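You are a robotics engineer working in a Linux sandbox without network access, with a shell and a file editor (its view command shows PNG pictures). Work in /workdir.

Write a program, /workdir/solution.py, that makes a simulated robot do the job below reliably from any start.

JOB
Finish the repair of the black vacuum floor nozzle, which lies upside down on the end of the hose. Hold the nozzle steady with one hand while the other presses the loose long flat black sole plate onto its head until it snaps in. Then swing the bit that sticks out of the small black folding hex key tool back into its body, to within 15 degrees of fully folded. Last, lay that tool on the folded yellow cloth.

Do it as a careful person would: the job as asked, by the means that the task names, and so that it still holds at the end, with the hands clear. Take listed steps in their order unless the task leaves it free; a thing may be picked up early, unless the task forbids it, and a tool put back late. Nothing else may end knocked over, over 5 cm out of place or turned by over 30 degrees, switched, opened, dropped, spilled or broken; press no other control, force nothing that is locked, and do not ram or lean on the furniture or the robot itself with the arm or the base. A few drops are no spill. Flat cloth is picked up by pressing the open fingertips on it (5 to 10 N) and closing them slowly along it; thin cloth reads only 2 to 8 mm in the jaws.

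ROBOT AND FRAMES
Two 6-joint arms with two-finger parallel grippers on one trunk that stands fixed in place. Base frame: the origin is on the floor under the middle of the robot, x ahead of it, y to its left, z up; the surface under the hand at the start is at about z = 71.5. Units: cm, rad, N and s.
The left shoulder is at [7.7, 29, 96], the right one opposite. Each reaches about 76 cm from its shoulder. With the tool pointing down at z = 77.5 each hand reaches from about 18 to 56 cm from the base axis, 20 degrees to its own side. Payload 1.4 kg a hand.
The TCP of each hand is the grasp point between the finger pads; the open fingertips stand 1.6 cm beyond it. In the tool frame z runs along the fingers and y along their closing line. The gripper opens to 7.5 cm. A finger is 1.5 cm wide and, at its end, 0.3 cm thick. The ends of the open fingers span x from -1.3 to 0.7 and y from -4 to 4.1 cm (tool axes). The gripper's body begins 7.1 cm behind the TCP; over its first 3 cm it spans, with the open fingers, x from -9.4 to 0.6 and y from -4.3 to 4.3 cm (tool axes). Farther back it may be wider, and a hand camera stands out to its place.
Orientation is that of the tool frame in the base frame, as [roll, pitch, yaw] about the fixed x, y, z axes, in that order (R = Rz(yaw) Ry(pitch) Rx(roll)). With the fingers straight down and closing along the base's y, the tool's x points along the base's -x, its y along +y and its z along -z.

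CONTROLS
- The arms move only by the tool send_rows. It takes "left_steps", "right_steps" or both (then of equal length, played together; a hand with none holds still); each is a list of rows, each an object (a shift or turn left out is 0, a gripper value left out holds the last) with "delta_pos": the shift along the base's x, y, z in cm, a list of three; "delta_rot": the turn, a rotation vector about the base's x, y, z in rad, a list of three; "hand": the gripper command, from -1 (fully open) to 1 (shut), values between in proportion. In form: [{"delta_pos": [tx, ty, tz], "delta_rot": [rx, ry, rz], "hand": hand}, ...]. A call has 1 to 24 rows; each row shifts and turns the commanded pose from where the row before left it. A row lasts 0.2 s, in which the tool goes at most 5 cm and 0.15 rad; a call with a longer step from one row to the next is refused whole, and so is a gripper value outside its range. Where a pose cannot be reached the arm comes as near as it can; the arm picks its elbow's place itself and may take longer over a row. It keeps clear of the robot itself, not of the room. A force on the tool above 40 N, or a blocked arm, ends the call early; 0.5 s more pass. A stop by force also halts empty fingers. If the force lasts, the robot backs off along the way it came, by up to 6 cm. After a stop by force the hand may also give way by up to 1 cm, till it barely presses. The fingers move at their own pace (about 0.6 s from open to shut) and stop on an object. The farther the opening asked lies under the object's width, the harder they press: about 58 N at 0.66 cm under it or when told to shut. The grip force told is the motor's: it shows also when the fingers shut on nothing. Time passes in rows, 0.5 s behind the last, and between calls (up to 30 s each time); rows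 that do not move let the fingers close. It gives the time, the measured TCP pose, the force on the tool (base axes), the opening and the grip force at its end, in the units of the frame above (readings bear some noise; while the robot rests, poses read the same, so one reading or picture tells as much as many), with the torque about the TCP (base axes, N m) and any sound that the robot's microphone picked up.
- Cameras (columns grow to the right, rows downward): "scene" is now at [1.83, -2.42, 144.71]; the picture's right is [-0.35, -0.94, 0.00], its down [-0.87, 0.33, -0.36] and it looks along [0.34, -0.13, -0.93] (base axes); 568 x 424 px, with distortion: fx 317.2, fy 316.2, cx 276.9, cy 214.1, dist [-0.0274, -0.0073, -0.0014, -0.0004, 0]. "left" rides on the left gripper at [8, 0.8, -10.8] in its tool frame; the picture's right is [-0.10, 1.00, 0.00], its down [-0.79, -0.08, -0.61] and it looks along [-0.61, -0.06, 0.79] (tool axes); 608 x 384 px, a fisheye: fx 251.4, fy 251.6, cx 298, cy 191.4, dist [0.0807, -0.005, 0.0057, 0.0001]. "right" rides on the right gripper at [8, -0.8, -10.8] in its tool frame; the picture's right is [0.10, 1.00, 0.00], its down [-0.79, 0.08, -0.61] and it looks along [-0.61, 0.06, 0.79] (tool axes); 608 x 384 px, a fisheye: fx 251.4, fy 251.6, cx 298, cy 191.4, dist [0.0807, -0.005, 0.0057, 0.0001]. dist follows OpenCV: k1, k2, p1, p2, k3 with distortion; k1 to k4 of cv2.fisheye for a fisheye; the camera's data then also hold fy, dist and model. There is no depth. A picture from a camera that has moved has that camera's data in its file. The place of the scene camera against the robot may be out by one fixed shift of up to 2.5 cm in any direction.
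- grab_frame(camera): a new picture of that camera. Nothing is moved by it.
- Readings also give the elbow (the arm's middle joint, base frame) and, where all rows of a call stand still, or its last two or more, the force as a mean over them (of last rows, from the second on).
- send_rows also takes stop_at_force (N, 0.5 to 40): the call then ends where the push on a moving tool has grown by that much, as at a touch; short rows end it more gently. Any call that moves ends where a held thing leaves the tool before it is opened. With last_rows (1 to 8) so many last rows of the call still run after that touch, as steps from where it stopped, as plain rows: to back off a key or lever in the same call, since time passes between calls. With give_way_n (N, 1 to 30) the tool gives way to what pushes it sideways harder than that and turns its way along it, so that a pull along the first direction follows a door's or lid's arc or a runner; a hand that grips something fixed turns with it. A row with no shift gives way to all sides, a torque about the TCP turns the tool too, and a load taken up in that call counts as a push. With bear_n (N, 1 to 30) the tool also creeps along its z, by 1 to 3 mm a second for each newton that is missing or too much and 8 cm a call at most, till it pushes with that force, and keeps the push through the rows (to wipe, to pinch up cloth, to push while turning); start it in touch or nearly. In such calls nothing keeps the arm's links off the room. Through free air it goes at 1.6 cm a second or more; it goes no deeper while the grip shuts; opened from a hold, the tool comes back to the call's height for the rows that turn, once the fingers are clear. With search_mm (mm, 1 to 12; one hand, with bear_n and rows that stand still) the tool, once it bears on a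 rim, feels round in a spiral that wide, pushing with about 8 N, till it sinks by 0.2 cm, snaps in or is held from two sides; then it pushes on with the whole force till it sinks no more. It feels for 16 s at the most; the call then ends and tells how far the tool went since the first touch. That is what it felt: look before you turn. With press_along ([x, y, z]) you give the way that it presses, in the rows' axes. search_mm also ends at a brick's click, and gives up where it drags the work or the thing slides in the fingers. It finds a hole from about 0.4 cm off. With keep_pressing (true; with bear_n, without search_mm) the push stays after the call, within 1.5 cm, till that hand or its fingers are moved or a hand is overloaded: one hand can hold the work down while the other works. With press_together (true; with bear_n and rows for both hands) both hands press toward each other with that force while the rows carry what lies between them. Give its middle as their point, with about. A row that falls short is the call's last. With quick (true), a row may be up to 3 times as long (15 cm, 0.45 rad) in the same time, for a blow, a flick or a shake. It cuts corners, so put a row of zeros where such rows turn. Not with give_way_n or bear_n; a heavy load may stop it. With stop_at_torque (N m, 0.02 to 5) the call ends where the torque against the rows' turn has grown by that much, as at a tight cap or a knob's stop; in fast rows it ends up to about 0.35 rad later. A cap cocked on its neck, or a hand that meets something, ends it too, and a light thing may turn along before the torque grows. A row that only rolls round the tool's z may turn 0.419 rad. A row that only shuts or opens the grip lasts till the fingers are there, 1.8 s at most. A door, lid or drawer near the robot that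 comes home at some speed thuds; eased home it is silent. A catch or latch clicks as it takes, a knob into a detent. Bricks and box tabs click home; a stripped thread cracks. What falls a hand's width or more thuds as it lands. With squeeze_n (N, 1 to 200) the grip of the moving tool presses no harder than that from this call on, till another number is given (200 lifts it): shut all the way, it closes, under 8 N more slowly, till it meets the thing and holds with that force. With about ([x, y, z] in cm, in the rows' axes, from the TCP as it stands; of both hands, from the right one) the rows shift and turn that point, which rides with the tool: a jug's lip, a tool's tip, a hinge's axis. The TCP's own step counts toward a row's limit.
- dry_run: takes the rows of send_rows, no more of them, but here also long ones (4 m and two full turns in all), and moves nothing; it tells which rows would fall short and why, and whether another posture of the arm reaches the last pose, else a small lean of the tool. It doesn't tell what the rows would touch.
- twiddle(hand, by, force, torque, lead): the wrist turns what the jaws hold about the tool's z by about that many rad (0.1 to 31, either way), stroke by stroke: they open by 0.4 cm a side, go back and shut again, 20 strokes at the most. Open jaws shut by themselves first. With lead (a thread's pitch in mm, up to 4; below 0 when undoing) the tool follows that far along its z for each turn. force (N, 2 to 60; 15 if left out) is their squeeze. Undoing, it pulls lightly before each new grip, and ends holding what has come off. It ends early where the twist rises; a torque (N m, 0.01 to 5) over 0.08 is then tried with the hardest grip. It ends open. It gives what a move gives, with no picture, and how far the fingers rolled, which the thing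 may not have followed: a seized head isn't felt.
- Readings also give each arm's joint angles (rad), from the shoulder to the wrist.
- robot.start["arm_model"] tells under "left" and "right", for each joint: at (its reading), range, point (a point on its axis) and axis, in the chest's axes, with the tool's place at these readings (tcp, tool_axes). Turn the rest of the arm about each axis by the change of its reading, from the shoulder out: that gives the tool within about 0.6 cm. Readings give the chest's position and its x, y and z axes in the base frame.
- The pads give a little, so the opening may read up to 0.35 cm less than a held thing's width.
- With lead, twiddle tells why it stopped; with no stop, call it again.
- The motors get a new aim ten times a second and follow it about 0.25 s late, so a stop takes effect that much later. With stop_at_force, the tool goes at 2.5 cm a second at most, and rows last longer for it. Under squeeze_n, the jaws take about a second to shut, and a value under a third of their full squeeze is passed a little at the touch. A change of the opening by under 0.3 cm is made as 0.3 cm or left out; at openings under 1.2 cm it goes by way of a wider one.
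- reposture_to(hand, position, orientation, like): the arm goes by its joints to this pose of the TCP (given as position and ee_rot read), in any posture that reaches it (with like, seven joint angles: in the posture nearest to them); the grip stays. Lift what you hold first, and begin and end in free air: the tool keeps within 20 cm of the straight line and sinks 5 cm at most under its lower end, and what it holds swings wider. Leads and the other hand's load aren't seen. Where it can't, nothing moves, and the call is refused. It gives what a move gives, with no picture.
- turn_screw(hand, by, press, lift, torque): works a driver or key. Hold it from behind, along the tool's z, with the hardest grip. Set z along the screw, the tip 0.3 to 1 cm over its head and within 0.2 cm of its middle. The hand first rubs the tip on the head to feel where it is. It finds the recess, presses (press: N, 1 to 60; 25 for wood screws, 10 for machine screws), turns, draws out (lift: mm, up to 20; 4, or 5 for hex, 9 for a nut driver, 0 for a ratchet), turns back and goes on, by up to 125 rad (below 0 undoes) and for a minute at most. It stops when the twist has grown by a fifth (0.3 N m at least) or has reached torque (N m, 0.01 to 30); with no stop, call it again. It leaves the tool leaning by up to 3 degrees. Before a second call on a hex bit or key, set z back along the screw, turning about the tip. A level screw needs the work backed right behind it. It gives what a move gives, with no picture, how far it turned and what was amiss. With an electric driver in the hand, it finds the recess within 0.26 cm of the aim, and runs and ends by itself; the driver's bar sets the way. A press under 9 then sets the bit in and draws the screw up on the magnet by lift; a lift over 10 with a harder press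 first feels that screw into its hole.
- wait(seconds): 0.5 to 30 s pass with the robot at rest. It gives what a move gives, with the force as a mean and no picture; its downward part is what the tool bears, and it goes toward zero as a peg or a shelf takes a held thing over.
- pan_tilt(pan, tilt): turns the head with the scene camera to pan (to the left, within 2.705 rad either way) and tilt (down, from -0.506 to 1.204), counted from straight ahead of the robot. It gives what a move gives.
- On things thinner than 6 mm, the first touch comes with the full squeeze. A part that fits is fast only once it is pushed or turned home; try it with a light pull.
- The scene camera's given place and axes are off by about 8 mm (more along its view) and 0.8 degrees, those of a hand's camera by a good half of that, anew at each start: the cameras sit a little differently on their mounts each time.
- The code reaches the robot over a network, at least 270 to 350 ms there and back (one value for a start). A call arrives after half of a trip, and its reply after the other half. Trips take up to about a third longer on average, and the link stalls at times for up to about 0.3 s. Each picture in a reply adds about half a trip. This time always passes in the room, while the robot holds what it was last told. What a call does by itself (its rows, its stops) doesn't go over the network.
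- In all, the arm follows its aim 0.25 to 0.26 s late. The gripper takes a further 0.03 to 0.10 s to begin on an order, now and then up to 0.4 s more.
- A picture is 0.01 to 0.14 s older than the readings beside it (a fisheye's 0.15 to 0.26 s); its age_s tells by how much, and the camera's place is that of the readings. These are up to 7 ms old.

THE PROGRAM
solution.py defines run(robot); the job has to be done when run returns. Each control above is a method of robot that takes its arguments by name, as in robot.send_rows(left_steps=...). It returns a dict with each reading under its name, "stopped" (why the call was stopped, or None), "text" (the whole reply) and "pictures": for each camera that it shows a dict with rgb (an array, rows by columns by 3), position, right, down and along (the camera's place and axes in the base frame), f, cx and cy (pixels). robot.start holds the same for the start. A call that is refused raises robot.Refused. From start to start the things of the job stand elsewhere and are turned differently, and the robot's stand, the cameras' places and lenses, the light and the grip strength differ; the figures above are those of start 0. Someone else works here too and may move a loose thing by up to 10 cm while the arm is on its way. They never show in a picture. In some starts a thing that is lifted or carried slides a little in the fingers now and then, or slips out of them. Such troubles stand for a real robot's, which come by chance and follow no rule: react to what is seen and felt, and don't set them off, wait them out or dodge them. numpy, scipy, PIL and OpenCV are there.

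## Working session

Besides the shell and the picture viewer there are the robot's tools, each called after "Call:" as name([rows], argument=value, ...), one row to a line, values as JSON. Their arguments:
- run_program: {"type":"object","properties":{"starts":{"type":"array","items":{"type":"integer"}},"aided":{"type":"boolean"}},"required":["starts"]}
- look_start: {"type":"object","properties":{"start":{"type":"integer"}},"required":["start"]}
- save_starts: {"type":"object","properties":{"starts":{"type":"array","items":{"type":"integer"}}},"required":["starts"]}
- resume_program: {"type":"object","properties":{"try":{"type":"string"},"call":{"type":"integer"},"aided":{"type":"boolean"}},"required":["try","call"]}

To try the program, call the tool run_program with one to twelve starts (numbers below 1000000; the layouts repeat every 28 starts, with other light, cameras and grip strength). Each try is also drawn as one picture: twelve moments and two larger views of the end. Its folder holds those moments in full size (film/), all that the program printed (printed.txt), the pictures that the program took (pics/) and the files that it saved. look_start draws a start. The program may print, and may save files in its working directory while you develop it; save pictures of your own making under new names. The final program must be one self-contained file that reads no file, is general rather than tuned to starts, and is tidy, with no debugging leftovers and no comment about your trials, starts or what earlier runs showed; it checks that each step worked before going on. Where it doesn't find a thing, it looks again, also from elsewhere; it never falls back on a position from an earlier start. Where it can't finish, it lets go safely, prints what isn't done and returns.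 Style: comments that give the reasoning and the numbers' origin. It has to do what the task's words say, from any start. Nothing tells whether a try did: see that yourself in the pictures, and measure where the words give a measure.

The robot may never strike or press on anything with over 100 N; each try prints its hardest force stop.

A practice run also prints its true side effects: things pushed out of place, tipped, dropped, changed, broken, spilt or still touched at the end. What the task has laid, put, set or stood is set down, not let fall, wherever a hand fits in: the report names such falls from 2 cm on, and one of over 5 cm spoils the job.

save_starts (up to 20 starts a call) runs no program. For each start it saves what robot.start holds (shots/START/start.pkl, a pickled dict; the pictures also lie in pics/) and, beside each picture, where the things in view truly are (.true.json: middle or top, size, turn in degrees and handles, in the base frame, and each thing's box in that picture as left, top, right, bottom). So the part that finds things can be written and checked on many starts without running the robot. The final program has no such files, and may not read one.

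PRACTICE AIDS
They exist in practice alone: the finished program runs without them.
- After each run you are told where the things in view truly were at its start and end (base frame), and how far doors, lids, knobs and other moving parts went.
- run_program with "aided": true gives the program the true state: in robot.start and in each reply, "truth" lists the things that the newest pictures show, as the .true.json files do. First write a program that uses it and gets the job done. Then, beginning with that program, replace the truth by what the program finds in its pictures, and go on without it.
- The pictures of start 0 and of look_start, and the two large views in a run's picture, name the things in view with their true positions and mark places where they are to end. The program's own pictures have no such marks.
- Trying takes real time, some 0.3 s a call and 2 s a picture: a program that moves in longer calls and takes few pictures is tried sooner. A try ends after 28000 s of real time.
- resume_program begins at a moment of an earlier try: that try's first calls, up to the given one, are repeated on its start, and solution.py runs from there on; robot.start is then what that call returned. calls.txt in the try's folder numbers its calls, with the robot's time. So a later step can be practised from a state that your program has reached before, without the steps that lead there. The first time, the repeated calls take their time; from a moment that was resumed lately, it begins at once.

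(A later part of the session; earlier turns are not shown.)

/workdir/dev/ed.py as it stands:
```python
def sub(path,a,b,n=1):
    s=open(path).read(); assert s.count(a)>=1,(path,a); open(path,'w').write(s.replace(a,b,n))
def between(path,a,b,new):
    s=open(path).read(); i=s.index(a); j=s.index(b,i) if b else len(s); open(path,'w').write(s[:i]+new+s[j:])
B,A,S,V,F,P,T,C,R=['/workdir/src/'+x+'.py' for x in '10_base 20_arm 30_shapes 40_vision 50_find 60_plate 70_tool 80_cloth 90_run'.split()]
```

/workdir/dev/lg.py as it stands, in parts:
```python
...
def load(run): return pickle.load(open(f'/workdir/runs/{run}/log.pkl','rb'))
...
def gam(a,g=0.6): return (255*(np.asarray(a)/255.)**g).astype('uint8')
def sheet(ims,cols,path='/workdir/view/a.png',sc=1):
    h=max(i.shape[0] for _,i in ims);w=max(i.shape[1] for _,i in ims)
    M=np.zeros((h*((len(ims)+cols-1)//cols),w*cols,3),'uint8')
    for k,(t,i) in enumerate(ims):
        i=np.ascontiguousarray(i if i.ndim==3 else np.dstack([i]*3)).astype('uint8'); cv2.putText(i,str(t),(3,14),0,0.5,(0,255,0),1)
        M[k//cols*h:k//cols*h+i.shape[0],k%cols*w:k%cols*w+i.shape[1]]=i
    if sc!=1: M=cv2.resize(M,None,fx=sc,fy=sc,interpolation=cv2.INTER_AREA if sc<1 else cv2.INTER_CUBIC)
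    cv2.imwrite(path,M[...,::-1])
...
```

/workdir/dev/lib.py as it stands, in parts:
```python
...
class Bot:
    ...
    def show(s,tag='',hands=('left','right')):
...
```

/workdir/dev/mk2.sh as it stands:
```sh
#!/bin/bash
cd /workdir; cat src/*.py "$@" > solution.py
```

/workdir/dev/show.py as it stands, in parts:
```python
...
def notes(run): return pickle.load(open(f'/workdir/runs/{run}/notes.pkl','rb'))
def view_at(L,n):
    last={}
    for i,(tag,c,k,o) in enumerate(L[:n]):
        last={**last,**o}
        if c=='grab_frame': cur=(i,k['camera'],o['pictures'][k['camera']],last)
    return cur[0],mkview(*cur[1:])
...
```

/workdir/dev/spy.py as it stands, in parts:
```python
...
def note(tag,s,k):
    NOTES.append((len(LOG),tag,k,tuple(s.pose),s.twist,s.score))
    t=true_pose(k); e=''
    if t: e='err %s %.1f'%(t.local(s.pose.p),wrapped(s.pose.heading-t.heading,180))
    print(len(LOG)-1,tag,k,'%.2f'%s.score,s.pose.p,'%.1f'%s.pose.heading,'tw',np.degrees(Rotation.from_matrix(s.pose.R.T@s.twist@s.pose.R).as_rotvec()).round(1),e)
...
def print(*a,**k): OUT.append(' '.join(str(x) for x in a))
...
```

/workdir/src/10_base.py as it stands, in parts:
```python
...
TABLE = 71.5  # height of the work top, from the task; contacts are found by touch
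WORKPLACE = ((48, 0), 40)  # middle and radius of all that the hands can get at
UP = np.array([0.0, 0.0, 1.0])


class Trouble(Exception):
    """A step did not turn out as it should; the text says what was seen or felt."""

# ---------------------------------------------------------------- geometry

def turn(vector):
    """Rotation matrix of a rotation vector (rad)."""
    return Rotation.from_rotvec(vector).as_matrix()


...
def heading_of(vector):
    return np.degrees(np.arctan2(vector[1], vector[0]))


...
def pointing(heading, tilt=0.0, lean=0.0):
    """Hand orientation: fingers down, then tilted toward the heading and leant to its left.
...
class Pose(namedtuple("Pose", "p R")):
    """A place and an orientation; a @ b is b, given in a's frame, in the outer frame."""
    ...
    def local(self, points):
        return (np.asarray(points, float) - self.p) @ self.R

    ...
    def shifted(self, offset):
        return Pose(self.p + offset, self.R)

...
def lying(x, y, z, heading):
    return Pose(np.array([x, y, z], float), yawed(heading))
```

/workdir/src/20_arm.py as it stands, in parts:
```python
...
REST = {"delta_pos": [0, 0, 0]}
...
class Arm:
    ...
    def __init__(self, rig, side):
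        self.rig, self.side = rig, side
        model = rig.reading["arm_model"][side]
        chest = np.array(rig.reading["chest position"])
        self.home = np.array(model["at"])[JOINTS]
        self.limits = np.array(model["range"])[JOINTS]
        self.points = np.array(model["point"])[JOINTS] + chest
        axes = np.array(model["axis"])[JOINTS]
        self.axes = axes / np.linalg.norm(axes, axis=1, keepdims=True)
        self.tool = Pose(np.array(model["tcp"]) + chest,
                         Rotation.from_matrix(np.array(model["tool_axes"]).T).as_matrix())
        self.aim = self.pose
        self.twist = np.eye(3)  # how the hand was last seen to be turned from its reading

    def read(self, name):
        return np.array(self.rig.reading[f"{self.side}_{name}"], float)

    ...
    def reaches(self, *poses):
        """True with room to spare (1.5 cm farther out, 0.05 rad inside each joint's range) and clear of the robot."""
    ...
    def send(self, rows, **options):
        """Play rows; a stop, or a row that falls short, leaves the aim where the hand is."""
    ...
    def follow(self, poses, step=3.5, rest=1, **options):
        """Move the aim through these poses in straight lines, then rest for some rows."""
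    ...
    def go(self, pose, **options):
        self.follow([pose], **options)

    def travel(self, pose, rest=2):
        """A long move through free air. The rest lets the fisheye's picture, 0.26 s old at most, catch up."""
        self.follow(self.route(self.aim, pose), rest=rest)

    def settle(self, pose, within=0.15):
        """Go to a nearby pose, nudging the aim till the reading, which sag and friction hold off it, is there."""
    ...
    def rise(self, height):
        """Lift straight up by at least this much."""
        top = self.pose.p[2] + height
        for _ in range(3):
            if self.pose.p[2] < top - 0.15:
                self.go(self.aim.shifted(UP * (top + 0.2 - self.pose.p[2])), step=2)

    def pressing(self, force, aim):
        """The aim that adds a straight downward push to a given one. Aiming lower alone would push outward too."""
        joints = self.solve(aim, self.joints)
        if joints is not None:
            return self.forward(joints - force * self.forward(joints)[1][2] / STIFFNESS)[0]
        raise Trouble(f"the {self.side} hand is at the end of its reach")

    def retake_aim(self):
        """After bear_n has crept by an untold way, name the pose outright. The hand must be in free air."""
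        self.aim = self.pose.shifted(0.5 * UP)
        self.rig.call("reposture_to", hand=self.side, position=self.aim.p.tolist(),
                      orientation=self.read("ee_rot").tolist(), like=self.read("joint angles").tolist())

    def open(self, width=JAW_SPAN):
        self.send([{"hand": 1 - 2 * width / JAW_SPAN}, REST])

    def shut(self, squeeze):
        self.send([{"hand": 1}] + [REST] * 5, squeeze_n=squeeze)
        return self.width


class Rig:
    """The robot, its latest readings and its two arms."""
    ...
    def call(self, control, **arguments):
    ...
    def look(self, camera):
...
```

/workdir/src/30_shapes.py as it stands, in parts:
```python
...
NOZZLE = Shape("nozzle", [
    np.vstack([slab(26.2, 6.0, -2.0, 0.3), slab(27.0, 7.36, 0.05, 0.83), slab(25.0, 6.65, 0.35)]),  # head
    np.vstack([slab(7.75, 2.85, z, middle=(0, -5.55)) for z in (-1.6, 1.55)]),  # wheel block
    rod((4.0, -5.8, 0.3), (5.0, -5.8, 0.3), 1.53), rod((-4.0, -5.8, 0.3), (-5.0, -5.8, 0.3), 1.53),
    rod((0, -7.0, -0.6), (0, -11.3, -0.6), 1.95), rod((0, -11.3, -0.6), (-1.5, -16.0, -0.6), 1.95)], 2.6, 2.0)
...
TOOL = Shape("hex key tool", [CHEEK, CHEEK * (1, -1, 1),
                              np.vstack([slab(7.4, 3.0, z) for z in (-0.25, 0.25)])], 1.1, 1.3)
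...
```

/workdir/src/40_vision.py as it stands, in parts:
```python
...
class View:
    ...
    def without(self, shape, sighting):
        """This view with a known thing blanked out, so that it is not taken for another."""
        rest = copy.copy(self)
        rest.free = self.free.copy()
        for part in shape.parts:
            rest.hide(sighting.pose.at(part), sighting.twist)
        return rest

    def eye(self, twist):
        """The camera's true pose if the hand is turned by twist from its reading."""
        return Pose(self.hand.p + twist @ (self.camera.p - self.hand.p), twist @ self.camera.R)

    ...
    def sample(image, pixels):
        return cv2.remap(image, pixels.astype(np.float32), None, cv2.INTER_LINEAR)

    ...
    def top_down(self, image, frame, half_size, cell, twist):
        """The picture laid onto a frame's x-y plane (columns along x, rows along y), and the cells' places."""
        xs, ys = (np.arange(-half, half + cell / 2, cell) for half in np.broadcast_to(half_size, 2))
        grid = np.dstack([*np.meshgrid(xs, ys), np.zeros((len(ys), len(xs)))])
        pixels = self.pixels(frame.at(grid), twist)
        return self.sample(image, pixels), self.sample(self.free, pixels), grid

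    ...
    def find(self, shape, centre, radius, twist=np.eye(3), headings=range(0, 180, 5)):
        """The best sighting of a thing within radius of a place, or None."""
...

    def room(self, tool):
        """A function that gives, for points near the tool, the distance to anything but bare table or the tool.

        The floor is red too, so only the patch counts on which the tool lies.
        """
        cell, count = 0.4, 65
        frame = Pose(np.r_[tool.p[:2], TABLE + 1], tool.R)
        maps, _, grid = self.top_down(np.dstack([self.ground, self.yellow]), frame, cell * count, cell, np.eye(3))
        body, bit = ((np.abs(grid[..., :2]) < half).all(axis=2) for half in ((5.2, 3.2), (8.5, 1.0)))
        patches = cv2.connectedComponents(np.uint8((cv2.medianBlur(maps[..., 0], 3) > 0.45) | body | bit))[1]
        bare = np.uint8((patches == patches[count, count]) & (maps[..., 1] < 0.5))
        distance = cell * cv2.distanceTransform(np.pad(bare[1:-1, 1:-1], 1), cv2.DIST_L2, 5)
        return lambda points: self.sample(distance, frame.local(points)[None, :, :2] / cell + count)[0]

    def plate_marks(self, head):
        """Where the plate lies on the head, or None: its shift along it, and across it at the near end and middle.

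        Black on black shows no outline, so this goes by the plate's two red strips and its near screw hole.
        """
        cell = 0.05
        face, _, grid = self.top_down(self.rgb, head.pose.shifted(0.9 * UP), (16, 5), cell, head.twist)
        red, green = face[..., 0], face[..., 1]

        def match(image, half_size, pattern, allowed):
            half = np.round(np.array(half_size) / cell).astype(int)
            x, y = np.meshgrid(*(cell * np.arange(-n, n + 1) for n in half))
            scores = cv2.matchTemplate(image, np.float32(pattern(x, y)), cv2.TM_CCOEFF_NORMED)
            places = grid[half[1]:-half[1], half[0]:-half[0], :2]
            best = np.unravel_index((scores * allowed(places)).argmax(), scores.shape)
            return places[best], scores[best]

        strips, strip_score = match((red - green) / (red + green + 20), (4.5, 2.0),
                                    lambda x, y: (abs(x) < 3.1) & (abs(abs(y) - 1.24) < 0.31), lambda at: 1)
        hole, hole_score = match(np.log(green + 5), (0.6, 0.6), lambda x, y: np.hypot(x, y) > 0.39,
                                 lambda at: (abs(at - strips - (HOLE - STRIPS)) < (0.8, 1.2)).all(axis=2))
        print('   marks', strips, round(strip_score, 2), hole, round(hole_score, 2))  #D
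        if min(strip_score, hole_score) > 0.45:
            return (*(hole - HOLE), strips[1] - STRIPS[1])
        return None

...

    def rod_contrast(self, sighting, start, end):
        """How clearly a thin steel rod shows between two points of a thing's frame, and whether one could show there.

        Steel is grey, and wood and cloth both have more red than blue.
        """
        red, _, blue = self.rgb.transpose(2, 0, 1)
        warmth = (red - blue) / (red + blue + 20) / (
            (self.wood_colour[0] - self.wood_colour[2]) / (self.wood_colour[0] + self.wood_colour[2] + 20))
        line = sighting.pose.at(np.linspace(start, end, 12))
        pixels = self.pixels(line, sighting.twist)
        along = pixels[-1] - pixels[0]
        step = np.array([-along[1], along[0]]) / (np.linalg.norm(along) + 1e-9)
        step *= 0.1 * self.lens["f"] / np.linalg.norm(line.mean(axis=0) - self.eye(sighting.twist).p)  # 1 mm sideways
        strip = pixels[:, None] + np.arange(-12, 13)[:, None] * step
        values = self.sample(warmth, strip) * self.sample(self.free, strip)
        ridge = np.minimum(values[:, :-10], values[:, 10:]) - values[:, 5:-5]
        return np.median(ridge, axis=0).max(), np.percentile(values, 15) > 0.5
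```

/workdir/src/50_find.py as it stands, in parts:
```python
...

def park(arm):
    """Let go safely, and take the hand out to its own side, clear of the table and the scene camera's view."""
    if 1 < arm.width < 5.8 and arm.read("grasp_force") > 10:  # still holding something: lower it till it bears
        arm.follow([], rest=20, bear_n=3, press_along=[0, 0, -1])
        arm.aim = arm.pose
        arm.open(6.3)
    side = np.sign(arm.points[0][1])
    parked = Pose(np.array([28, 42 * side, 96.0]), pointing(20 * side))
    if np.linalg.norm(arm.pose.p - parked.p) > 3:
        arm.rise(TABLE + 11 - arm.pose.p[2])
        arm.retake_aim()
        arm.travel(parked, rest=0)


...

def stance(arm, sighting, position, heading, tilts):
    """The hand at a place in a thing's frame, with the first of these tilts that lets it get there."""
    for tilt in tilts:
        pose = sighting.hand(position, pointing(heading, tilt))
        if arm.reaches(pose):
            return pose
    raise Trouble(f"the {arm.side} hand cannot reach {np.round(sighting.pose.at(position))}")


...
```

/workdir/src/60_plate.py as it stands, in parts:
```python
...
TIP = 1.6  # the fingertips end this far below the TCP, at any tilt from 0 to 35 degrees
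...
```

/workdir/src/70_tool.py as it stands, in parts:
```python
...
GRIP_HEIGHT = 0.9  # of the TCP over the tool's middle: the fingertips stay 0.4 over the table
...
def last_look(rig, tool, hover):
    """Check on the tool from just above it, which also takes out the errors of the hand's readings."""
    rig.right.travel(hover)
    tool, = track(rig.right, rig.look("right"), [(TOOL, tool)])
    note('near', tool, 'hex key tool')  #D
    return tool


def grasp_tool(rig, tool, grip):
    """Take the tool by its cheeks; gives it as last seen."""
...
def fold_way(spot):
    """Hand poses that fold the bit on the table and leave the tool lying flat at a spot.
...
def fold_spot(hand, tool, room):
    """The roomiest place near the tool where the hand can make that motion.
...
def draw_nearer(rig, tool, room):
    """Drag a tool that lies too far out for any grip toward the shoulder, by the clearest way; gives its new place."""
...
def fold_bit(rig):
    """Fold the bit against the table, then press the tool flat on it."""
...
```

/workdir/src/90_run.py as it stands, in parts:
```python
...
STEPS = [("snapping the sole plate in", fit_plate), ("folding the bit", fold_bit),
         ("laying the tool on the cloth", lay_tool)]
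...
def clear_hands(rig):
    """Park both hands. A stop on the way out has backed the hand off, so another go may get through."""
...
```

```bash
cd /workdir; cat src/70_tool.py src/80_cloth.py src/90_run.py
```

```text
# ---------------------------------------------------------------- step 2: the bit

PIVOT, BIT = 3.3, 4.3  # the bit's hinge lies this far from the tool's middle; the bit's length
BRIDGE = 0.7  # height over the tool's middle of the flat back between its cheeks
TOOL_OPENING = 6.0  # 1 cm to spare on each side, yet narrow enough to fit in beside the nozzle
CARRY = 4.3  # the tool's underside then clears the nozzle's head, and a slip is no hard fall
GRIP_HEIGHT = 0.9  # of the TCP over the tool's middle: the fingertips stay 0.4 over the table
FOLD_GRIP = Pose(np.array([-0.7, 0, GRIP_HEIGHT]), pointing(0, 32))  # from the tail, so that the hand can pitch far
PLAIN_GRIPS = [Pose(GRIP_HEIGHT * UP, pointing(heading, tilt)) for tilt in (20, 30, 36) for heading in (0, 180)]


def can_hold(hand, grip, *places):
    """Whether the hand, with this grip, gets down to the tool at each of these places and up again."""
    return hand.reaches(*(place.hand(grip.p + height * UP, grip.R) for place in places for height in (CARRY + 1, 0)))


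def look_at_tool(rig, guess):
    """Sight the tool from above. Its x then points along the bit; gives whether a bit sticks out, too.

    Where the fingers or a dark thing could hide the bit, it looks again from another side.
    """
    hand = rig.right
    hand.open(TOOL_OPENING)
    for swing in (0, 0, -40, 40):
        outward = Sighting(lying(*guess, hand.outward(guess) + swing), hand.twist, 0)
        hand.travel(stance(hand, outward, (-2, 0, 10), 0, (20, 30, 40, 50)))
        view = rig.look("right")
        tool = sight(hand, view, TOOL, outward.pose, 13, range(0, 180, 5))
        guess = tool.pose.p
        contrasts, visible = zip(*(view.rod_contrast(tool, (4.5 * end, 0, 0), (6.8 * end, 0, 0)) for end in (1, -1)))
        sticks_out = max(contrasts) > 0.2  # steel on wood gives over 0.4, bare wood under 0.1
        note('tool', tool, 'hex key tool'); print('   bit', np.array(contrasts), visible)  #D
        if sticks_out or all(visible):
            break
    return facing(tool, tool.pose.heading + 180 * np.argmax(contrasts)), sticks_out


def last_look(rig, tool, hover):
    """Check on the tool from just above it, which also takes out the errors of the hand's readings."""
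    rig.right.travel(hover)
    tool, = track(rig.right, rig.look("right"), [(TOOL, tool)])
    note('near', tool, 'hex key tool')  #D
    return tool


def grasp_tool(rig, tool, grip):
    """Take the tool by its cheeks; gives it as last seen."""
    hand = rig.right
    tool = last_look(rig, tool, tool.hand(grip.p + 4.5 * UP, grip.R))
    hand.settle(tool.hand(grip.p + 2.2 * UP, grip.R), within=0.3)
    hand.settle(tool.hand(grip.p, grip.R), within=0.15)
    if abs(hand.shut(60) - 4.05) > 0.3:  # the tool is 4.1 wide
        raise Trouble(f"the jaws read {hand.width:.1f} cm on the hex key tool")
    return tool


def carry_tool(hand, place, grip):
    """Lift the held tool and bring it over a place."""
    hand.rise(TABLE + CARRY + TOOL.height + GRIP_HEIGHT - hand.pose.p[2])
    over = place.hand(grip.p, grip.R)
    hand.travel(over.shifted(UP * (hand.aim.p[2] - over.p[2])))


def set_down(hand, place, grip):
    """Lower the held tool till it bears lightly on what is under it, and let go."""
    hand.settle(place.hand(grip.p + 0.9 * UP, grip.R), within=0.25)
    hand.go(hand.pressing(3, hand.aim.shifted(-0.9 * UP)), step=0.7)
    bit('setdown')  #D
    hand.open(TOOL_OPENING)
    hand.rise(4.5)


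def fold_way(spot):
    """Hand poses that fold the bit on the table and leave the tool lying flat at a spot.

    The bit swings in through the tool's underside. So the tool is stood nose down on the bit's
    tip, and is then led forward and down over that tip, which the table's friction holds.
    Flat on the table, the hinge is 0.95 over the tip: the bit is then 13 degrees from fully folded.
    """
    tip = np.array([PIVOT - BIT * np.cos(np.radians(13)), 0, 0.15 - TOOL.height])
    way = []
    for bit, body in ((85, 85), (98, 85), (112, 83), (126, 78), (140, 69), (155, 57), (166, 45), (166, 22), (167, 0)):
        bit_axis, tool_axes = (turn([0, np.radians(slope), 0]) for slope in (bit, body))
        tool = Pose(tip - BIT * bit_axis[:, 0] - PIVOT * tool_axes[:, 0], tool_axes)
        way.append(spot.hand(*(tool @ FOLD_GRIP)))
    return way


def fold_spot(hand, tool, room):
    """The roomiest place near the tool where the hand can make that motion.

    Only across the line from the shoulder can the hand pitch so far, and only up to about 47 cm out.
    """
    steps = np.arange(-22, 22.5)
    places = tool.pose.p + np.array([(x, y, 0) for x in steps for y in steps])
    radial = (places - hand.points[0]) * (1, 1, 0)
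    radius = np.linalg.norm(radial, axis=1)
    across = np.cross(UP, radial) / radius[:, None]
    clearance = np.minimum(room(places + 2.5 * across), room(places - 2.5 * across))
    merit = np.minimum(clearance, 6.5) - 0.05 * np.linalg.norm(places - tool.pose.p, axis=1)
    roomy = [k for k in np.argsort(-merit) if radius[k] < 48 and clearance[k] > 4]  # the open fingers need 3.5
    for k in roomy[:90:3]:
        for side in (across[k], -across[k])[::1 if across[k] @ tool.pose.R[:, 0] > 0 else -1]:
            spot = tool._replace(pose=lying(*places[k], heading_of(side)))
            way = fold_way(spot)
            if hand.reaches(way[-1].shifted(5 * UP), way[0].shifted(2 * UP), way[3], way[-1]):
                print('   spot', places[k], round(spot.pose.heading), clearance[k], radius[k])  #D
                return spot
    raise Trouble("there is no room on the table to fold the bit")


def touch_bridge(rig, tool, force):
    """Press the shut fingertips on the middle of the tool's back; gives the aim at which they barely touch."""
    hand = rig.right
    heading = hand.outward(tool.pose.p) - tool.pose.heading
    hover = stance(hand, tool, (0, 0, BRIDGE + TIP + 3), heading, (10, 18, 26, 32, 38, 45))
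    tool = last_look(rig, tool, hover)
    touch = Pose(tool.pose.p + (BRIDGE + TIP) * UP, hover.R)
    hand.shut(60)
    hand.settle(touch.shifted(0.7 * UP), within=0.2)
    touching = hand.aim.shifted(-0.7 * UP)
    hand.go(hand.pressing(force, touching), step=1.2, rest=2)
    print('   bridge', hand.pose.p - touch.p, hand.read('force'))  #D
    if np.linalg.norm(hand.pose.p - touch.p) > 1.2:
        hand.go(touching.shifted(UP))
        raise Trouble("the fingertips did not land on the hex key tool's back")
    return touching


def draw_nearer(rig, tool, room):
    """Drag a tool that lies too far out for any grip toward the shoulder, by the clearest way; gives its new place."""
    hand = rig.right
    body = tool.pose.at([(x, 0, 0) for x in (-2.5, 0, 2.5, 5.5)])
    options = []
    for heading in hand.outward(tool.pose.p) + np.arange(135, 226, 15):
        for length in range(4, 21, 2):
            shift = length * yawed(heading)[:, 0]
            nearer = tool._replace(pose=tool.pose.shifted(shift * (length - 3) / length))  # 3 cm to spare
            if any(hand.solve(nearer.hand(*grip)) is not None for grip in PLAIN_GRIPS[:4]):
                tightest = min(room(body + share * shift).min() for share in (0.4, 0.7, 1))
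                options.append((min(tightest, 4) - 0.1 * length, shift.tolist()))
                break
    if not options:
        raise Trouble("the hex key tool is out of reach")
    shift = np.array(max(options)[1])
    print('   drag', shift, max(options)[0])  #D
    touching = touch_bridge(rig, tool, 6).shifted(shift)
    hand.follow([hand.pressing(6, touching.shifted(-share * shift)) for share in (0.66, 0.33, 0)], step=0.8)
    hand.go(touching, rest=0)
    hand.rise(4)
    return tool.pose.p + shift


def fold_on_table(hand, spot):
    """Make the folding motion with a light push on the table, and let go of the tool as it lies."""
    way = fold_way(spot)
    hand.travel(way[0].shifted(1.8 * UP), rest=0)
    hand.settle(way[0].shifted(0.7 * UP), within=0.2)
    lead = Pose(hand.aim.p - way[0].p - 0.7 * UP, hand.aim.R @ way[0].R.T)  # what sag and friction take up
    way = [Pose(pose.p + lead.p, lead.R @ pose.R) for pose in way]
    bit('start')  #D
    pushes = (6, 6, 5, 4, 3, 3, 3, 3, 3)  # firmer at first, to make sure of the tip's hold
    hand.follow([hand.pressing(push, pose) for push, pose in zip(pushes, way)], step=0.8)
    bit('flat')  #D
    hand.open(TOOL_OPENING)
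    hand.rise(4.5)
    bit('released')  #D


def fold_bit(rig):
    """Fold the bit against the table, then press the tool flat on it."""
    hand = rig.right
    rough, scene = survey(rig, TOOL)
    room = scene.room(rough.pose)
    place = rough.pose.p
    for _ in range(6):
        tool, sticks_out = look_at_tool(rig, place)
        if not sticks_out:
            hand.go(touch_bridge(rig, tool, 12), rest=0)
            bit('fingertip')  #D
            return
        grips = [grip for grip in [FOLD_GRIP] + PLAIN_GRIPS if can_hold(hand, grip, tool)]
        if not grips:
            place = draw_nearer(rig, tool, room)
            continue
        spot = fold_spot(hand, tool, room)
        grip = next((grip for grip in grips if can_hold(hand, grip, spot)), grips[0])
        tool = grasp_tool(rig, tool, grip)
        spot = tool._replace(pose=lying(*spot.pose.p[:2], tool.pose.p[2], spot.pose.heading))
        carry_tool(hand, spot, grip)
        if grip is FOLD_GRIP:
            fold_on_table(hand, spot)
        else:  # here it can be taken from the tail
            set_down(hand, spot, grip)
        place = spot.pose.p
    raise Trouble("the bit still sticks out")

# ---------------------------------------------------------------- step 3: onto the cloth

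def on_cloth(hand, cloth, tool, grip):
    """The place for the tool in the middle of the cloth, turned so that the hand points away from its shoulder."""
    for swing in (0, 45, -45, 90, -90):
        heading = hand.outward(cloth.pose.p) + swing - heading_of(grip.R[:, 2])
        place = tool._replace(pose=lying(*cloth.pose.p[:2], TABLE + CLOTH.height + TOOL.height, heading))
        if can_hold(hand, grip, place):
            return place
    raise Trouble("the cloth is out of reach")


def lay_tool(rig):
    """Lay the tool in the middle of the cloth."""
    hand = rig.right
    cloth, _ = survey(rig, CLOTH)
    rough, scene = survey(rig, TOOL)
    place = rough.pose.p
    for _ in range(5):
        tool, sticks_out = look_at_tool(rig, place)
        if sticks_out:
            clear_hands(rig)
            fold_bit(rig)
            raise Trouble("the bit had to be folded again")
        if np.abs(cloth.pose.local(tool.pose.p)[:2]).max() < 3:  # all of it is then on the cloth
            return
        grip = next((grip for grip in PLAIN_GRIPS if can_hold(hand, grip, tool)), None)
        if grip is None:
            place = draw_nearer(rig, tool, scene.room(rough.pose))
            continue
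        tool = grasp_tool(rig, tool, grip)
        for _ in range(3):  # the cloth may have been moved meanwhile
            goal = on_cloth(hand, cloth, tool, grip)
            carry_tool(hand, goal, grip)
            cloth = sight(hand, rig.look("right"), CLOTH, cloth.pose, 13, None)
            note('cloth', cloth, 'cloth')  #D
            if np.linalg.norm((cloth.pose.p - goal.pose.p)[:2]) < 3:
                break
        goal = goal._replace(pose=Pose(np.r_[cloth.pose.p[:2], goal.pose.p[2]], goal.pose.R))
        set_down(hand, goal, grip)
        place = goal.pose.p
    raise Trouble("the hex key tool does not lie on the cloth")

# ---------------------------------------------------------------- the job

STEPS = [("snapping the sole plate in", fit_plate), ("folding the bit", fold_bit),
         ("laying the tool on the cloth", lay_tool)]
ATTEMPTS = 5


def clear_hands(rig):
    """Park both hands. A stop on the way out has backed the hand off, so another go may get through."""
    for arm in (rig.left, rig.right):
        for _ in range(3):
            try:
                park(arm)
                break
            except Trouble as trouble:
                print(f"parking the {arm.side} hand: {trouble}")


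def attempt(rig, name, step):
    """Each step begins with clear hands and a fresh look, so after any trouble it can simply begin again."""
    for _ in range(ATTEMPTS):
        try:
            step(rig)
            return True
        except Trouble as trouble:
            print(f"{name}: {trouble}")
        finally:
            clear_hands(rig)
    return False


def run(robot):
    rig = Rig(robot)
    clear_hands(rig)
    for number, (name, step) in enumerate(STEPS):
        if not attempt(rig, name, step):
            print("Not done: " + ", ".join(name for name, _ in STEPS[number:]) + ".")
            return
    print("Done: the sole plate is snapped in, and the folded tool lies on the cloth.")
```

```bash
cd /workdir; ls runs | tail -12; cat runs/032_start9/out.txt | tail -50; ls runs/032_start9/pics | tail -30; cat dev/show.py; cat dev/moves.py
```

```text
029_start11
029_start2
030_start0
030_start2
030_start21
031_start21
032_start0
032_start14
032_start2
032_start23
032_start5
032_start9
296 setdown TRUE bit 117.4 ([37.5, -24.6, 74.7], 104.0, 177)
303 tool hex key tool 0.69 [ 36.51 -23.98  74.77] 7.4 tw [ 6.7 -3.3 -3.8] err [ 0.86 -0.65  0.17] -6.6
   bit [ 1.03 -0.  ] (np.True_, np.True_)
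307 scene hex key tool 0.91 [ 38.23 -26.53  72.53] 10.9 tw [-0. -0. -0.] err [-0.19  2.24 -2.07] -3.1
311 tool hex key tool 0.77 [ 37.12 -24.03  74.73] 7.0 tw [ 6.4 -5.  -4.3] err [ 0.28 -0.45  0.13] -7.0
   bit [ 0.96 -0.  ] (np.True_, np.True_)
   spot [42.12 -9.03 74.73] 120 4.5174537 41.76123303028664
319 near hex key tool 0.79 [ 36.92 -24.36  74.28] 7.3 tw [ 4.9 -6.5 -4.2] err [ 0.55 -0.18 -0.32] -6.7
329 start TRUE bit 117.4 ([42.5, -11.0, 80.1], -147.0, 95)
330 flat TRUE bit 117.5 ([42.0, -8.9, 73.7], -145.0, 173)
333 released TRUE bit 118.2 ([41.8, -9.2, 72.6], -142.0, 179)
337 tool hex key tool 0.79 [42.43 -8.77 72.24] 120.4 tw [-7.6 -2.2 -5.1] err [ 0.04  0.76 -0.36] -7.6
   bit [ 0.03 -0.  ] (np.True_, np.True_)
340 near hex key tool 0.68 [41.54 -9.13 72.26] 121.4 tw [-6.3 -1.8 -5.2] err [-0.22 -0.16 -0.34] -6.6
   bridge [-0.43 -0.18 -0.84] [-1.8 -2.2 11. ]
345 fingertip TRUE bit 118.2 ([41.8, -9.1, 72.6], -142.0, 179)
laying the tool on the cloth: the bit had to be folded again
351 scene cloth 0.91 [ 39.  -24.5  73.5] 50.0 tw [0. 0. 0.] err [0.99 0.14 0.  ] 5.0
353 scene hex key tool 0.84 [ 41.26 -10.21  72.37] 129.4 tw [-0.  0.  0.] err [ 0.51 -0.83 -0.23] 1.4
357 tool hex key tool 0.75 [41.95 -9.32 72.16] 120.7 tw [-5.7 -1.5 -4.8] err [ 0.23  0.27 -0.44] -7.3
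   bit [0.03 0.01] (np.True_, np.True_)
360 near hex key tool 0.66 [42.03 -9.85 72.38] 121.3 tw [-5.  -3.6 -5. ] err [ 0.7   0.   -0.22] -6.7
375 cloth cloth 0.46 [ 38.5 -23.5  73.5] 40.0 tw [ 2.8 -5.5 -5. ] err [ 0.64 -0.92  0.  ] -5.0
378 setdown TRUE bit 118.2 ([38.6, -23.6, 74.8], 106.0, 174)
385 tool hex key tool 0.75 [ 37.92 -23.65  74.94] 8.5 tw [ 4.  -5.  -5.2] err [ 0.67 -0.14  0.34] -7.5
   bit [1.08 0.  ] (np.True_, np.True_)
389 scene hex key tool 0.87 [ 39.52 -25.63  72.51] 14.8 tw [-0. -0. -0.] err [-0.32  2.21 -2.09] -1.2
393 tool hex key tool 0.77 [ 38.46 -23.46  74.73] 8.8 tw [ 4.4 -5.9 -5.1] err [ 0.1  -0.18  0.13] -7.2
   bit [0.97 0.01] (np.True_, np.True_)
   spot [42.46 -7.46 74.73] 122 5.5875 42.857400325066315
401 near hex key tool 0.79 [ 38.   -23.67  74.34] 8.8 tw [ 3.  -6.5 -5. ] err [ 0.6  -0.1  -0.26] -7.2
411 start TRUE bit 118.3 ([43.2, -9.6, 80.1], -144.0, 91)
412 flat TRUE bit 115.4 ([42.2, -7.4, 73.1], -142.0, 171)
415 released TRUE bit 115.6 ([42.5, -7.3, 72.6], -143.0, 179)
419 tool hex key tool 0.81 [43.05 -7.29 72.2 ] 118.9 tw [-6.6 -1.1 -5.8] err [ 0.32  0.45 -0.4 ] -8.1
   bit [0.   0.03] (np.True_, np.True_)
422 near hex key tool 0.68 [42.17 -7.35 72.29] -60.2 tw [ 5.5  1.1 -5.9] err [-0.16 -0.29 -0.31] -7.2
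   bridge [-0.45 -0.32 -0.85] [-0.1 -0.8  9.1]
426 fingertip TRUE bit 115.6 ([42.4, -7.4, 72.6], -143.0, 179)
laying the tool on the cloth: the bit had to be folded again
432 scene cloth 0.92 [ 39.  -24.5  73.5] 50.0 tw [0. 0. 0.] err [0.99 0.28 0.  ] 5.0
434 scene hex key tool 0.85 [42.04 -8.35 72.32] 128.6 tw [-0.  0.  0.] err [ 0.6  -0.78 -0.28] 1.6
438 tool hex key tool 0.79 [42.68 -7.64 72.11] 118.4 tw [-4.8 -1.4 -6.7] err [ 0.42  0.15 -0.49] -8.6
   bit [-0.01  0.03] (np.True_, np.True_)
441 near hex key tool 0.63 [41.86 -6.09 72.61] -60.7 tw [ 4.3  2.1 -6.8] err [-1.32  0.44  0.01] -7.7
452 cloth cloth 0.47 [ 38.  -24.   73.5] 40.0 tw [ 1.3 -4.7 -6.8] err [ 1.34 -0.78  0.  ] -5.0
456 setdown TRUE bit 115.6 ([38.7, -23.7, 74.6], -72.0, 177)
463 tool hex key tool 0.75 [ 37.88 -24.09  74.83] 8.5 tw [ 2.9 -4.  -7.1] err [-0.8  -0.15  0.23] -9.5
   bit [0.02 0.01] (np.True_, np.True_)
Done: the sole plate is snapped in, and the folded tool lies on the cloth.
400_right.json
400_right.png
403_right.json
403_right.png
419_right.json
419_right.png
429_right.json
429_right.png
433_scene.json
433_scene.png
437_right.json
437_right.png
445_right.json
445_right.png
464_right.json
464_right.png
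467_right.json
467_right.png
477_scene.json
477_scene.png
479_scene.json
479_scene.png
483_right.json
483_right.png
486_right.json
486_right.png
497_right.json
497_right.png
509_right.json
509_right.png
"""python3 dev/show.py RUN cols [tags]: pictures of notes with the noted pose drawn"""
exec(open('/workdir/dev/vt.py').read())
def notes(run): return pickle.load(open(f'/workdir/runs/{run}/notes.pkl','rb'))
def view_at(L,n):
    last={}
    for i,(tag,c,k,o) in enumerate(L[:n]):
        last={**last,**o}
        if c=='grab_frame': cur=(i,k['camera'],o['pictures'][k['camera']],last)
    return cur[0],mkview(*cur[1:])
SH={'H':NOZZLE,'P':PLATE,'T':TOOL,'nozzle':NOZZLE,'sole plate':PLATE,'hex key tool':TOOL,'cloth':CLOTH}
def overlay(im,v,shape,pose,tw,sc=1,col=(0,255,0)):
    pts=v.outline([pose.at(q) for q in shape.parts],tw,0.4)[0]
    for a in v.pixels(pts,tw): cv2.circle(im,tuple(np.round((a+0.5)*sc-0.5).astype(int).tolist()),1 if sc>1 else 0,col,-1)
if __name__=='__main__':
    run=sys.argv[1]; L=load(run); ims={}
    for n,tag,k,pose,tw,sc in notes(run):
        if sys.argv[3:] and tag not in sys.argv[3:]: continue
        i,v=view_at(L,n)
        if i not in ims: ims[i]=(f'{i} {tag}',gam(v.lens['rgb'],0.65))
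        overlay(ims[i][1],v,SH[k],Pose(*pose),tw)
    sheet(list(ims.values()),int(sys.argv[2]))
"""python3 dev/moves.py RUN...: when things truly moved"""
import sys; sys.path.insert(0,'/workdir/dev')
from lg import *
for run in sys.argv[1:]:
    L=load(run); last={}; print('==',run)
    for i,(tag,n,k,o) in enumerate(L):
        if 'truth' not in o: continue
        t=o['truth']; t=t['things'] if isinstance(t,dict) else t
        for x in t or []:
            nm=x['name']
            if 'hex key' in nm or 'bit' in nm or 'wheel' in nm or 'plate' in nm or 'handle' in nm or nm=='nozzle head': continue
            c=np.array(x['centre'])
            if nm in last and np.linalg.norm(c-last[nm][1])>0.5: print(' ',last[nm][0],'->',i,tag[:40],nm,c-last[nm][1]); last[nm]=(i,c)
            elif nm not in last: last[nm]=(i,c)
            else: last[nm]=(i,last[nm][1])
```

```bash
cd /workdir; cat dev/vt.py; cat > dev/tooltop.py <<'E'
"""top-down crops of the tool at each 'tool'/'near' note"""
exec(open('/workdir/dev/show.py').read().split("if __name__")[0])
ims=[]
for run in sys.argv[1:]:
    L=load(run)
    for n,tag,k,pose,tw,sc in notes(run):
        if tag not in('near',): continue
        i,v=view_at(L,n)
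        f=v.top_down(np.float32(v.lens['rgb']),Pose(*pose).shifted(0.7*UP),(6,3),0.05,tw)[0]
        ims.append((f'{run[4:]} {i} {tag}',gam(np.uint8(f),0.6)))
sheet(ims,6)
E
python3 dev/tooltop.py 032_start9 032_start2 032_start0 032_start5 032_start14 032_start23
```

```text
import sys; sys.path.insert(0,'/workdir/dev'); sys.path.insert(0,'/workdir')
from lg import *
import glob
exec(''.join(open(f).read() for f in sorted(glob.glob('/workdir/src/*.py'))))
def mkview(c,p,r):
    if c=='scene': return View(p)
    return View(p,Pose(np.array(r[c+'_position'],float),Rotation.from_euler('xyz',r[c+'_ee_rot']).as_matrix()),r[c+'_width'])
def truths(run):
    T={}
    for t,c,p,r in pics(run):
        th=r['truth']; th=th['things'] if isinstance(th,dict) else th
        for x in th: T.setdefault(x['name'],x)
    h=T['nozzle head']; H=lying(*h['centre'][:2],74.1,heading_of(h['axis'])); t=T['folding hex key tool']
    return H,H@lying(-1.8,12.4,-2.6,0),lying(*t['centre'],t['yaw']+90)
def canvas(v,g=0.7,sc=1):
    im=gam(v.lens['rgb'],g); im[v.free==0]=(im[v.free==0]*0.6+(0,0,70)).astype('uint8')
    return cv2.resize(im,None,fx=sc,fy=sc,interpolation=cv2.INTER_CUBIC)
def draw(im,v,sc=1):
    px,tg,hits,seen=v.last[:4]
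    for a,h,s in zip(px,hits,seen):
        if s: cv2.circle(im,tuple(np.round((a+0.5)*sc-0.5).astype(int).tolist()),1 if sc>1 else 0,(0,255,0) if h else (255,0,255),-1)
    return im
def deg(R): return np.degrees(Rotation.from_matrix(R).as_rotvec())
```

View /workdir/view/a.png

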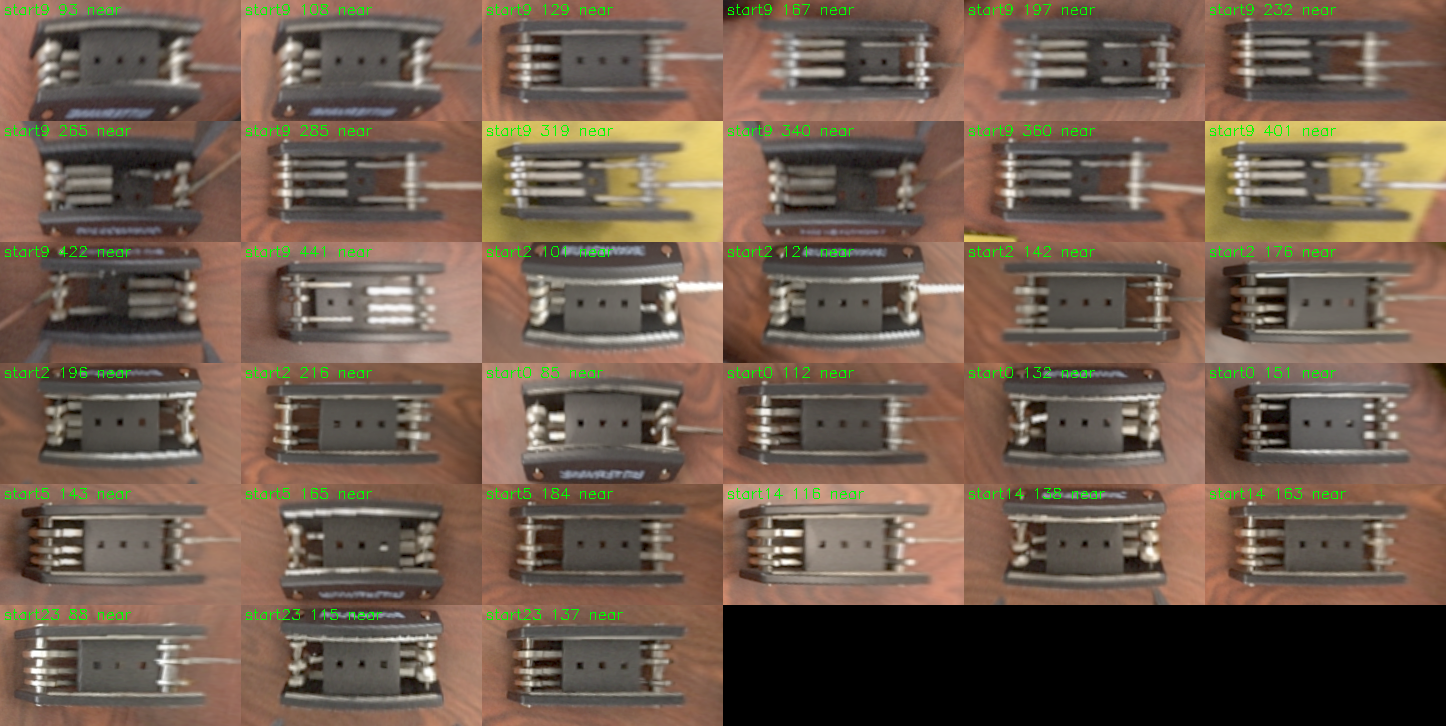

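```bash
cd /workdir; cat > /tmp/t.py <<'E'
exec(open('/workdir/dev/show.py').read().split("if __name__")[0])
for run in sys.argv[1:]:
    L=load(run); out=[]
    for n,tag,k,pose,tw,sc in notes(run):
        if tag not in('near','tool'): continue
        i,v=view_at(L,n)
        f=v.top_down(v.rgb[...,1],Pose(*pose).shifted(0.7*UP),(1.2,0.9),0.05,tw)[0]
        a,b=np.percentile(f,[35,95]); out.append(f'{i}{tag[0]}:{(b+10)/(a+10):.2f}')
    print(run,' '.join(out))
E
python3 /tmp/t.py 032_start9 032_start2 032_start0 032_start5 032_start14 032_start23 030_start21
```

```text
032_start9 90t:1.09 93n:1.15 105t:1.08 108n:1.12 120t:1.10 123t:1.09 129n:1.08 160t:3.31 167n:3.90 190t:3.44 197n:3.82 221t:3.58 232n:3.01 262t:4.20 265n:3.54 282t:3.92 285n:2.88 303t:2.45 311t:2.59 319n:2.43 337t:3.27 340n:2.54 357t:3.35 360n:2.94 385t:2.52 393t:2.61 401n:2.29 419t:3.50 422n:2.70 438t:3.35 441n:2.76 463t:3.63
032_start2 98t:1.11 101n:1.22 118t:1.23 121n:1.11 135t:1.10 142n:1.08 165t:1.08 176n:1.14 193t:1.08 196n:1.13 213t:1.10 216n:1.06 245t:1.05
032_start0 82t:1.13 85n:1.17 102t:1.16 112n:1.09 129t:1.16 132n:1.14 148t:1.15 151n:1.11 170t:1.06
032_start5 135t:1.06 143n:1.08 162t:1.08 165n:1.11 181t:1.10 184n:1.09 207t:1.06
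032_start14 110t:1.07 116n:1.09 135t:1.08 138n:1.15 160t:1.09 163n:1.09 188t:1.07
032_start23 80t:1.08 88n:1.10 112t:1.10 115n:1.14 134t:1.09 137n:1.09 156t:1.07
030_start21 141t:1.08 149n:1.05 165t:1.08 173n:1.07 191t:1.09 202n:1.08 228t:1.08 231n:1.14 253t:1.07 256n:1.09 276t:1.10 279n:1.09 298t:1.09
```

```bash
cd /workdir; cp -r src /tmp/src_032; cat > /tmp/e.py <<'E'
exec(open('/workdir/dev/ed.py').read())
# base
sub(B,'''WORKPLACE = ((48, 0), 40)  # middle and radius of all that the hands can get at
''','''WORKPLACE = ((48, 0), 40)  # middle and radius of all that the hands can get at
RIGHT_SIDE = ((46, -18), 30)  # the same for the right hand alone
''')
sub(B,'''

# ---------------------------------------------------------------- geometry''','''

class Undone(Trouble):
    """The result of the step before has not lasted."""


# ---------------------------------------------------------------- geometry''')
# arm
sub(A,'''        self.twist = np.eye(3)  # how the hand was last seen to be turned from its reading
''','''        self.twist = np.eye(3)  # how the hand was last seen to be turned from its reading
        self.upright = -UP  # in the tool frame: which way was up when the jaws last shut
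''')
sub(A,'''        self.send([{"hand": 1}] + [REST] * 5, squeeze_n=squeeze)
''','''        self.upright = self.pose.R.T @ UP
        self.send([{"hand": 1}] + [REST] * 5, squeeze_n=squeeze)
''')
# vision
between(V,'    def room(self, tool):','    def plate_marks','''    def room(self, tool, cloth_counts):
        """A function that gives, for points near the tool, the distance to the nearest other thing or the table's edge.

        The floor is red too, so only the patch counts as table on which the tool lies.
        """
        cell, count = 0.4, 90
        frame = Pose(np.r_[tool.p[:2], TABLE + 1], tool.R)
        maps, _, grid = self.top_down(np.dstack([self.ground, self.yellow]), frame, cell * count, cell, np.eye(3))
        body, bit = ((np.abs(grid[..., :2]) < half).all(axis=2) for half in ((5.2, 3.2), (8.5, 1.0)))
        patches = cv2.connectedComponents(np.uint8((cv2.medianBlur(maps[..., 0], 3) > 0.45) | body | bit))[1]
        bare = np.uint8((patches == patches[count, count]) & ~(cloth_counts & (maps[..., 1] > 0.5)))
        distance = cell * cv2.distanceTransform(np.pad(bare[1:-1, 1:-1], 1), cv2.DIST_L2, 5)
        return lambda points: self.sample(distance, frame.local(points)[None, :, :2] / cell + count)[0]

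''')
sub(V,'''    def rod_contrast(''','''    def overturned(self, tool):
        """Whether bright keys show in the tool's middle (a contrast of over 2), where its back is plain (1.1)."""
        green = self.top_down(self.rgb[..., 1], tool.pose.shifted(0.7 * UP), (1.2, 0.9), 0.05, tool.twist)[0]
        dark, bright = np.percentile(green, [35, 95]) + 10
        return bright / dark > 1.7

    def rod_contrast(''')
# find
between(F,'def park(arm):','def stance','''def let_go(arm):
    """Level what the hand still holds, lower it till it bears, and open."""
    tipped = arm.pose.R @ arm.upright
    if tipped[2] < np.cos(np.radians(10)):
        axis = np.cross(tipped, UP)
        arm.rise(1)
        arm.go(Pose(arm.aim.p, turn(axis / np.linalg.norm(axis) * np.arccos(tipped[2])) @ arm.aim.R))
    arm.follow([], rest=22, bear_n=4, press_along=[0, 0, -1])
    arm.aim = arm.pose
    arm.open(6.3)


def park(arm):
    """Let go safely, and take the hand out to its own side, clear of the table and the scene camera's view."""
    if 1 < arm.width < 5.8 and arm.read("grasp_force") > 10:
        let_go(arm)
    side = np.sign(arm.points[0][1])
    parked = Pose(np.array([28, 42 * side, 96.0]), pointing(20 * side))
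    if np.linalg.norm(arm.pose.p - parked.p) > 3:
        arm.rise(TABLE + 11 - arm.pose.p[2])
        arm.retake_aim()
        arm.travel(parked, rest=0)


def survey(rig, shape, region=WORKPLACE):
    """Find a thing with the scene camera, ahead first, then to the sides and farther off; gives the view too."""
    for pan, tilt in ((-0.05, 1.0), (-0.5, 1.0), (0.4, 1.0), (-0.05, 0.7)):
        rig.call("pan_tilt", pan=pan, tilt=tilt)
        view = rig.look("scene")
        found = view.find(NOZZLE, *WORKPLACE, headings=range(0, 360, 5))
        if shape is not NOZZLE:
            found = (view.without(NOZZLE, found) if found else view).find(shape, *region)
        if found:
            note('scene', found, shape.name)  #D
            return found, view
    raise Trouble(f"the {shape.name} is not to be seen")


''')
# tool
sub(T,'''GRIP_HEIGHT = 0.9  # of the TCP over the tool's middle: the fingertips stay 0.4 over the table''',
 '''GRIP_HEIGHT = TIP - TOOL.height  # of the TCP over the tool's middle, with the fingertips on the table''')
sub(T,'''        guess = tool.pose.p
        contrasts''','''        if view.overturned(tool):
            raise Trouble("the hex key tool lies upside down")
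        guess = tool.pose.p
        contrasts''')
between(T,'def grasp_tool','def carry_tool','''def grasp_tool(rig, tool, grip):
    """Take the tool by its cheeks, with the fingertips on the table; gives it as last seen, at the height felt."""
    hand = rig.right
    tool = last_look(rig, tool, tool.hand(grip.p + 4.9 * UP, grip.R))
    hand.settle(tool.hand(grip.p + 2.6 * UP, grip.R), within=0.3)
    hand.settle(tool.hand(grip.p + 1.0 * UP, grip.R), within=0.15)  # pictures tell the height only to 0.8 cm
    hand.go(hand.pressing(4, hand.aim.shifted(-1.0 * UP)), step=1)
    felt = tool.pose.local(hand.pose.p)[2] - GRIP_HEIGHT
    print('   felt', tool.pose.local(hand.pose.p) - grip.p, hand.read('force'))  #D
    if abs(hand.shut(60) - 4.05) > 0.3:  # the tool is 4.1 wide
        raise Trouble(f"the jaws read {hand.width:.1f} cm on the hex key tool")
    return tool._replace(pose=tool.pose.shifted(felt * UP))


''')
between(T,'def fold_spot','def touch_bridge','''def fold_spot(hand, tool, scene, rough):
    """The roomiest place near the tool where the hand can make that motion.

    Only across the line from the shoulder can the hand pitch so far, and only up to about 47 cm out.
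    """
    floor_room, head_room = (scene.room(rough, cloth_counts) for cloth_counts in (True, False))
    steps = np.arange(-22, 22.5)
    places = tool.pose.p + np.array([(x, y, 0) for x in steps for y in steps for _ in range(2)])
    radial = (places - hand.points[0]) * (1, 1, 0)
    radius = np.linalg.norm(radial, axis=1)
    ahead = np.cross(UP, radial) / radius[:, None] * np.resize([1, -1], (len(places), 1))
    fingers = np.minimum(floor_room(places + 2.5 * ahead), floor_room(places - 2.5 * ahead))  # open, they need 3.5
    body = np.minimum(head_room(places + 9 * ahead), head_room(places + 13 * ahead))  # it dips to 5 cm over the table
    merit = (np.minimum(fingers, 6.5) + 0.5 * np.minimum(body, 6) + 0.3 * ahead @ tool.pose.R[:, 0]
             - 0.05 * np.linalg.norm(places - tool.pose.p, axis=1))
    roomy = [k for k in np.argsort(-merit) if radius[k] < 48 and fingers[k] > 4]
    for k in roomy[:180:3]:
        spot = tool._replace(pose=lying(*places[k], heading_of(ahead[k])))
        way = fold_way(spot)
        if hand.reaches(way[-1].shifted(5 * UP), way[0].shifted(3 * UP), way[3], way[-1]):
            print('   spot', places[k], round(spot.pose.heading), fingers[k], body[k], radius[k], roomy.index(k))  #D
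            return spot
    raise Trouble("there is no room on the table to fold the bit")


''')
sub(T,'''    hand.travel(way[0].shifted(1.8 * UP), rest=0)
    hand.settle(way[0].shifted(0.7 * UP), within=0.2)
    lead = Pose(hand.aim.p - way[0].p - 0.7 * UP, hand.aim.R @ way[0].R.T)  # what sag and friction take up''',
'''    hand.travel(way[0].shifted(2.5 * UP), rest=0)
    hand.settle(way[0].shifted(1.4 * UP), within=0.2)  # a twist of 6 degrees moves the tip by up to 0.9
    lead = Pose(hand.aim.p - way[0].p - 1.4 * UP, hand.aim.R @ way[0].R.T)  # what sag and friction take up''')
sub(T,'''    rough, scene = survey(rig, TOOL)
    room = scene.room(rough.pose)
''','''    rough, scene = survey(rig, TOOL, RIGHT_SIDE)
''')
sub(T,"place = draw_nearer(rig, tool, room)","place = draw_nearer(rig, tool, scene.room(rough.pose, True))")
sub(T,"spot = fold_spot(hand, tool, room)","spot = fold_spot(hand, tool, scene, rough.pose)")
sub(C,"rough, scene = survey(rig, TOOL)","rough, scene = survey(rig, TOOL, RIGHT_SIDE)")
sub(C,"scene.room(rough.pose)","scene.room(rough.pose, False)")
sub(C,'''            clear_hands(rig)
            fold_bit(rig)
            raise Trouble("the bit had to be folded again")
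''','''            raise Undone("the bit sticks out again")
''')
sub(R,'ATTEMPTS = 5\n','MAX_TROUBLES = 10\n')
between(R,'def attempt',None,'''def run(robot):
    """Each step begins with clear hands and a fresh look, so after any trouble it can simply begin again."""
    rig = Rig(robot)
    clear_hands(rig)
    done = troubles = 0
    while done < len(STEPS) and troubles < MAX_TROUBLES:
        name, step = STEPS[done]
        try:
            step(rig)
            done += 1
        except Trouble as trouble:
            print(f"{name}: {trouble}")
            troubles += 1
            done -= isinstance(trouble, Undone)
        clear_hands(rig)
    if done < len(STEPS):
        print("Not done: " + ", ".join(name for name, _ in STEPS[done:]) + ".")
    else:
        print("Done: the sole plate is snapped in, and the folded tool lies on the cloth.")
''')
E
python3 /tmp/e.py; sed -i "s/ or 'handle' in nm/ or 'handle' in nm or 'crumb' in nm or 'chip' in nm/" dev/moves.py; dev/mk2.sh dev/spy.py; python3 -c "import solution"
```

```text
(no output)
```

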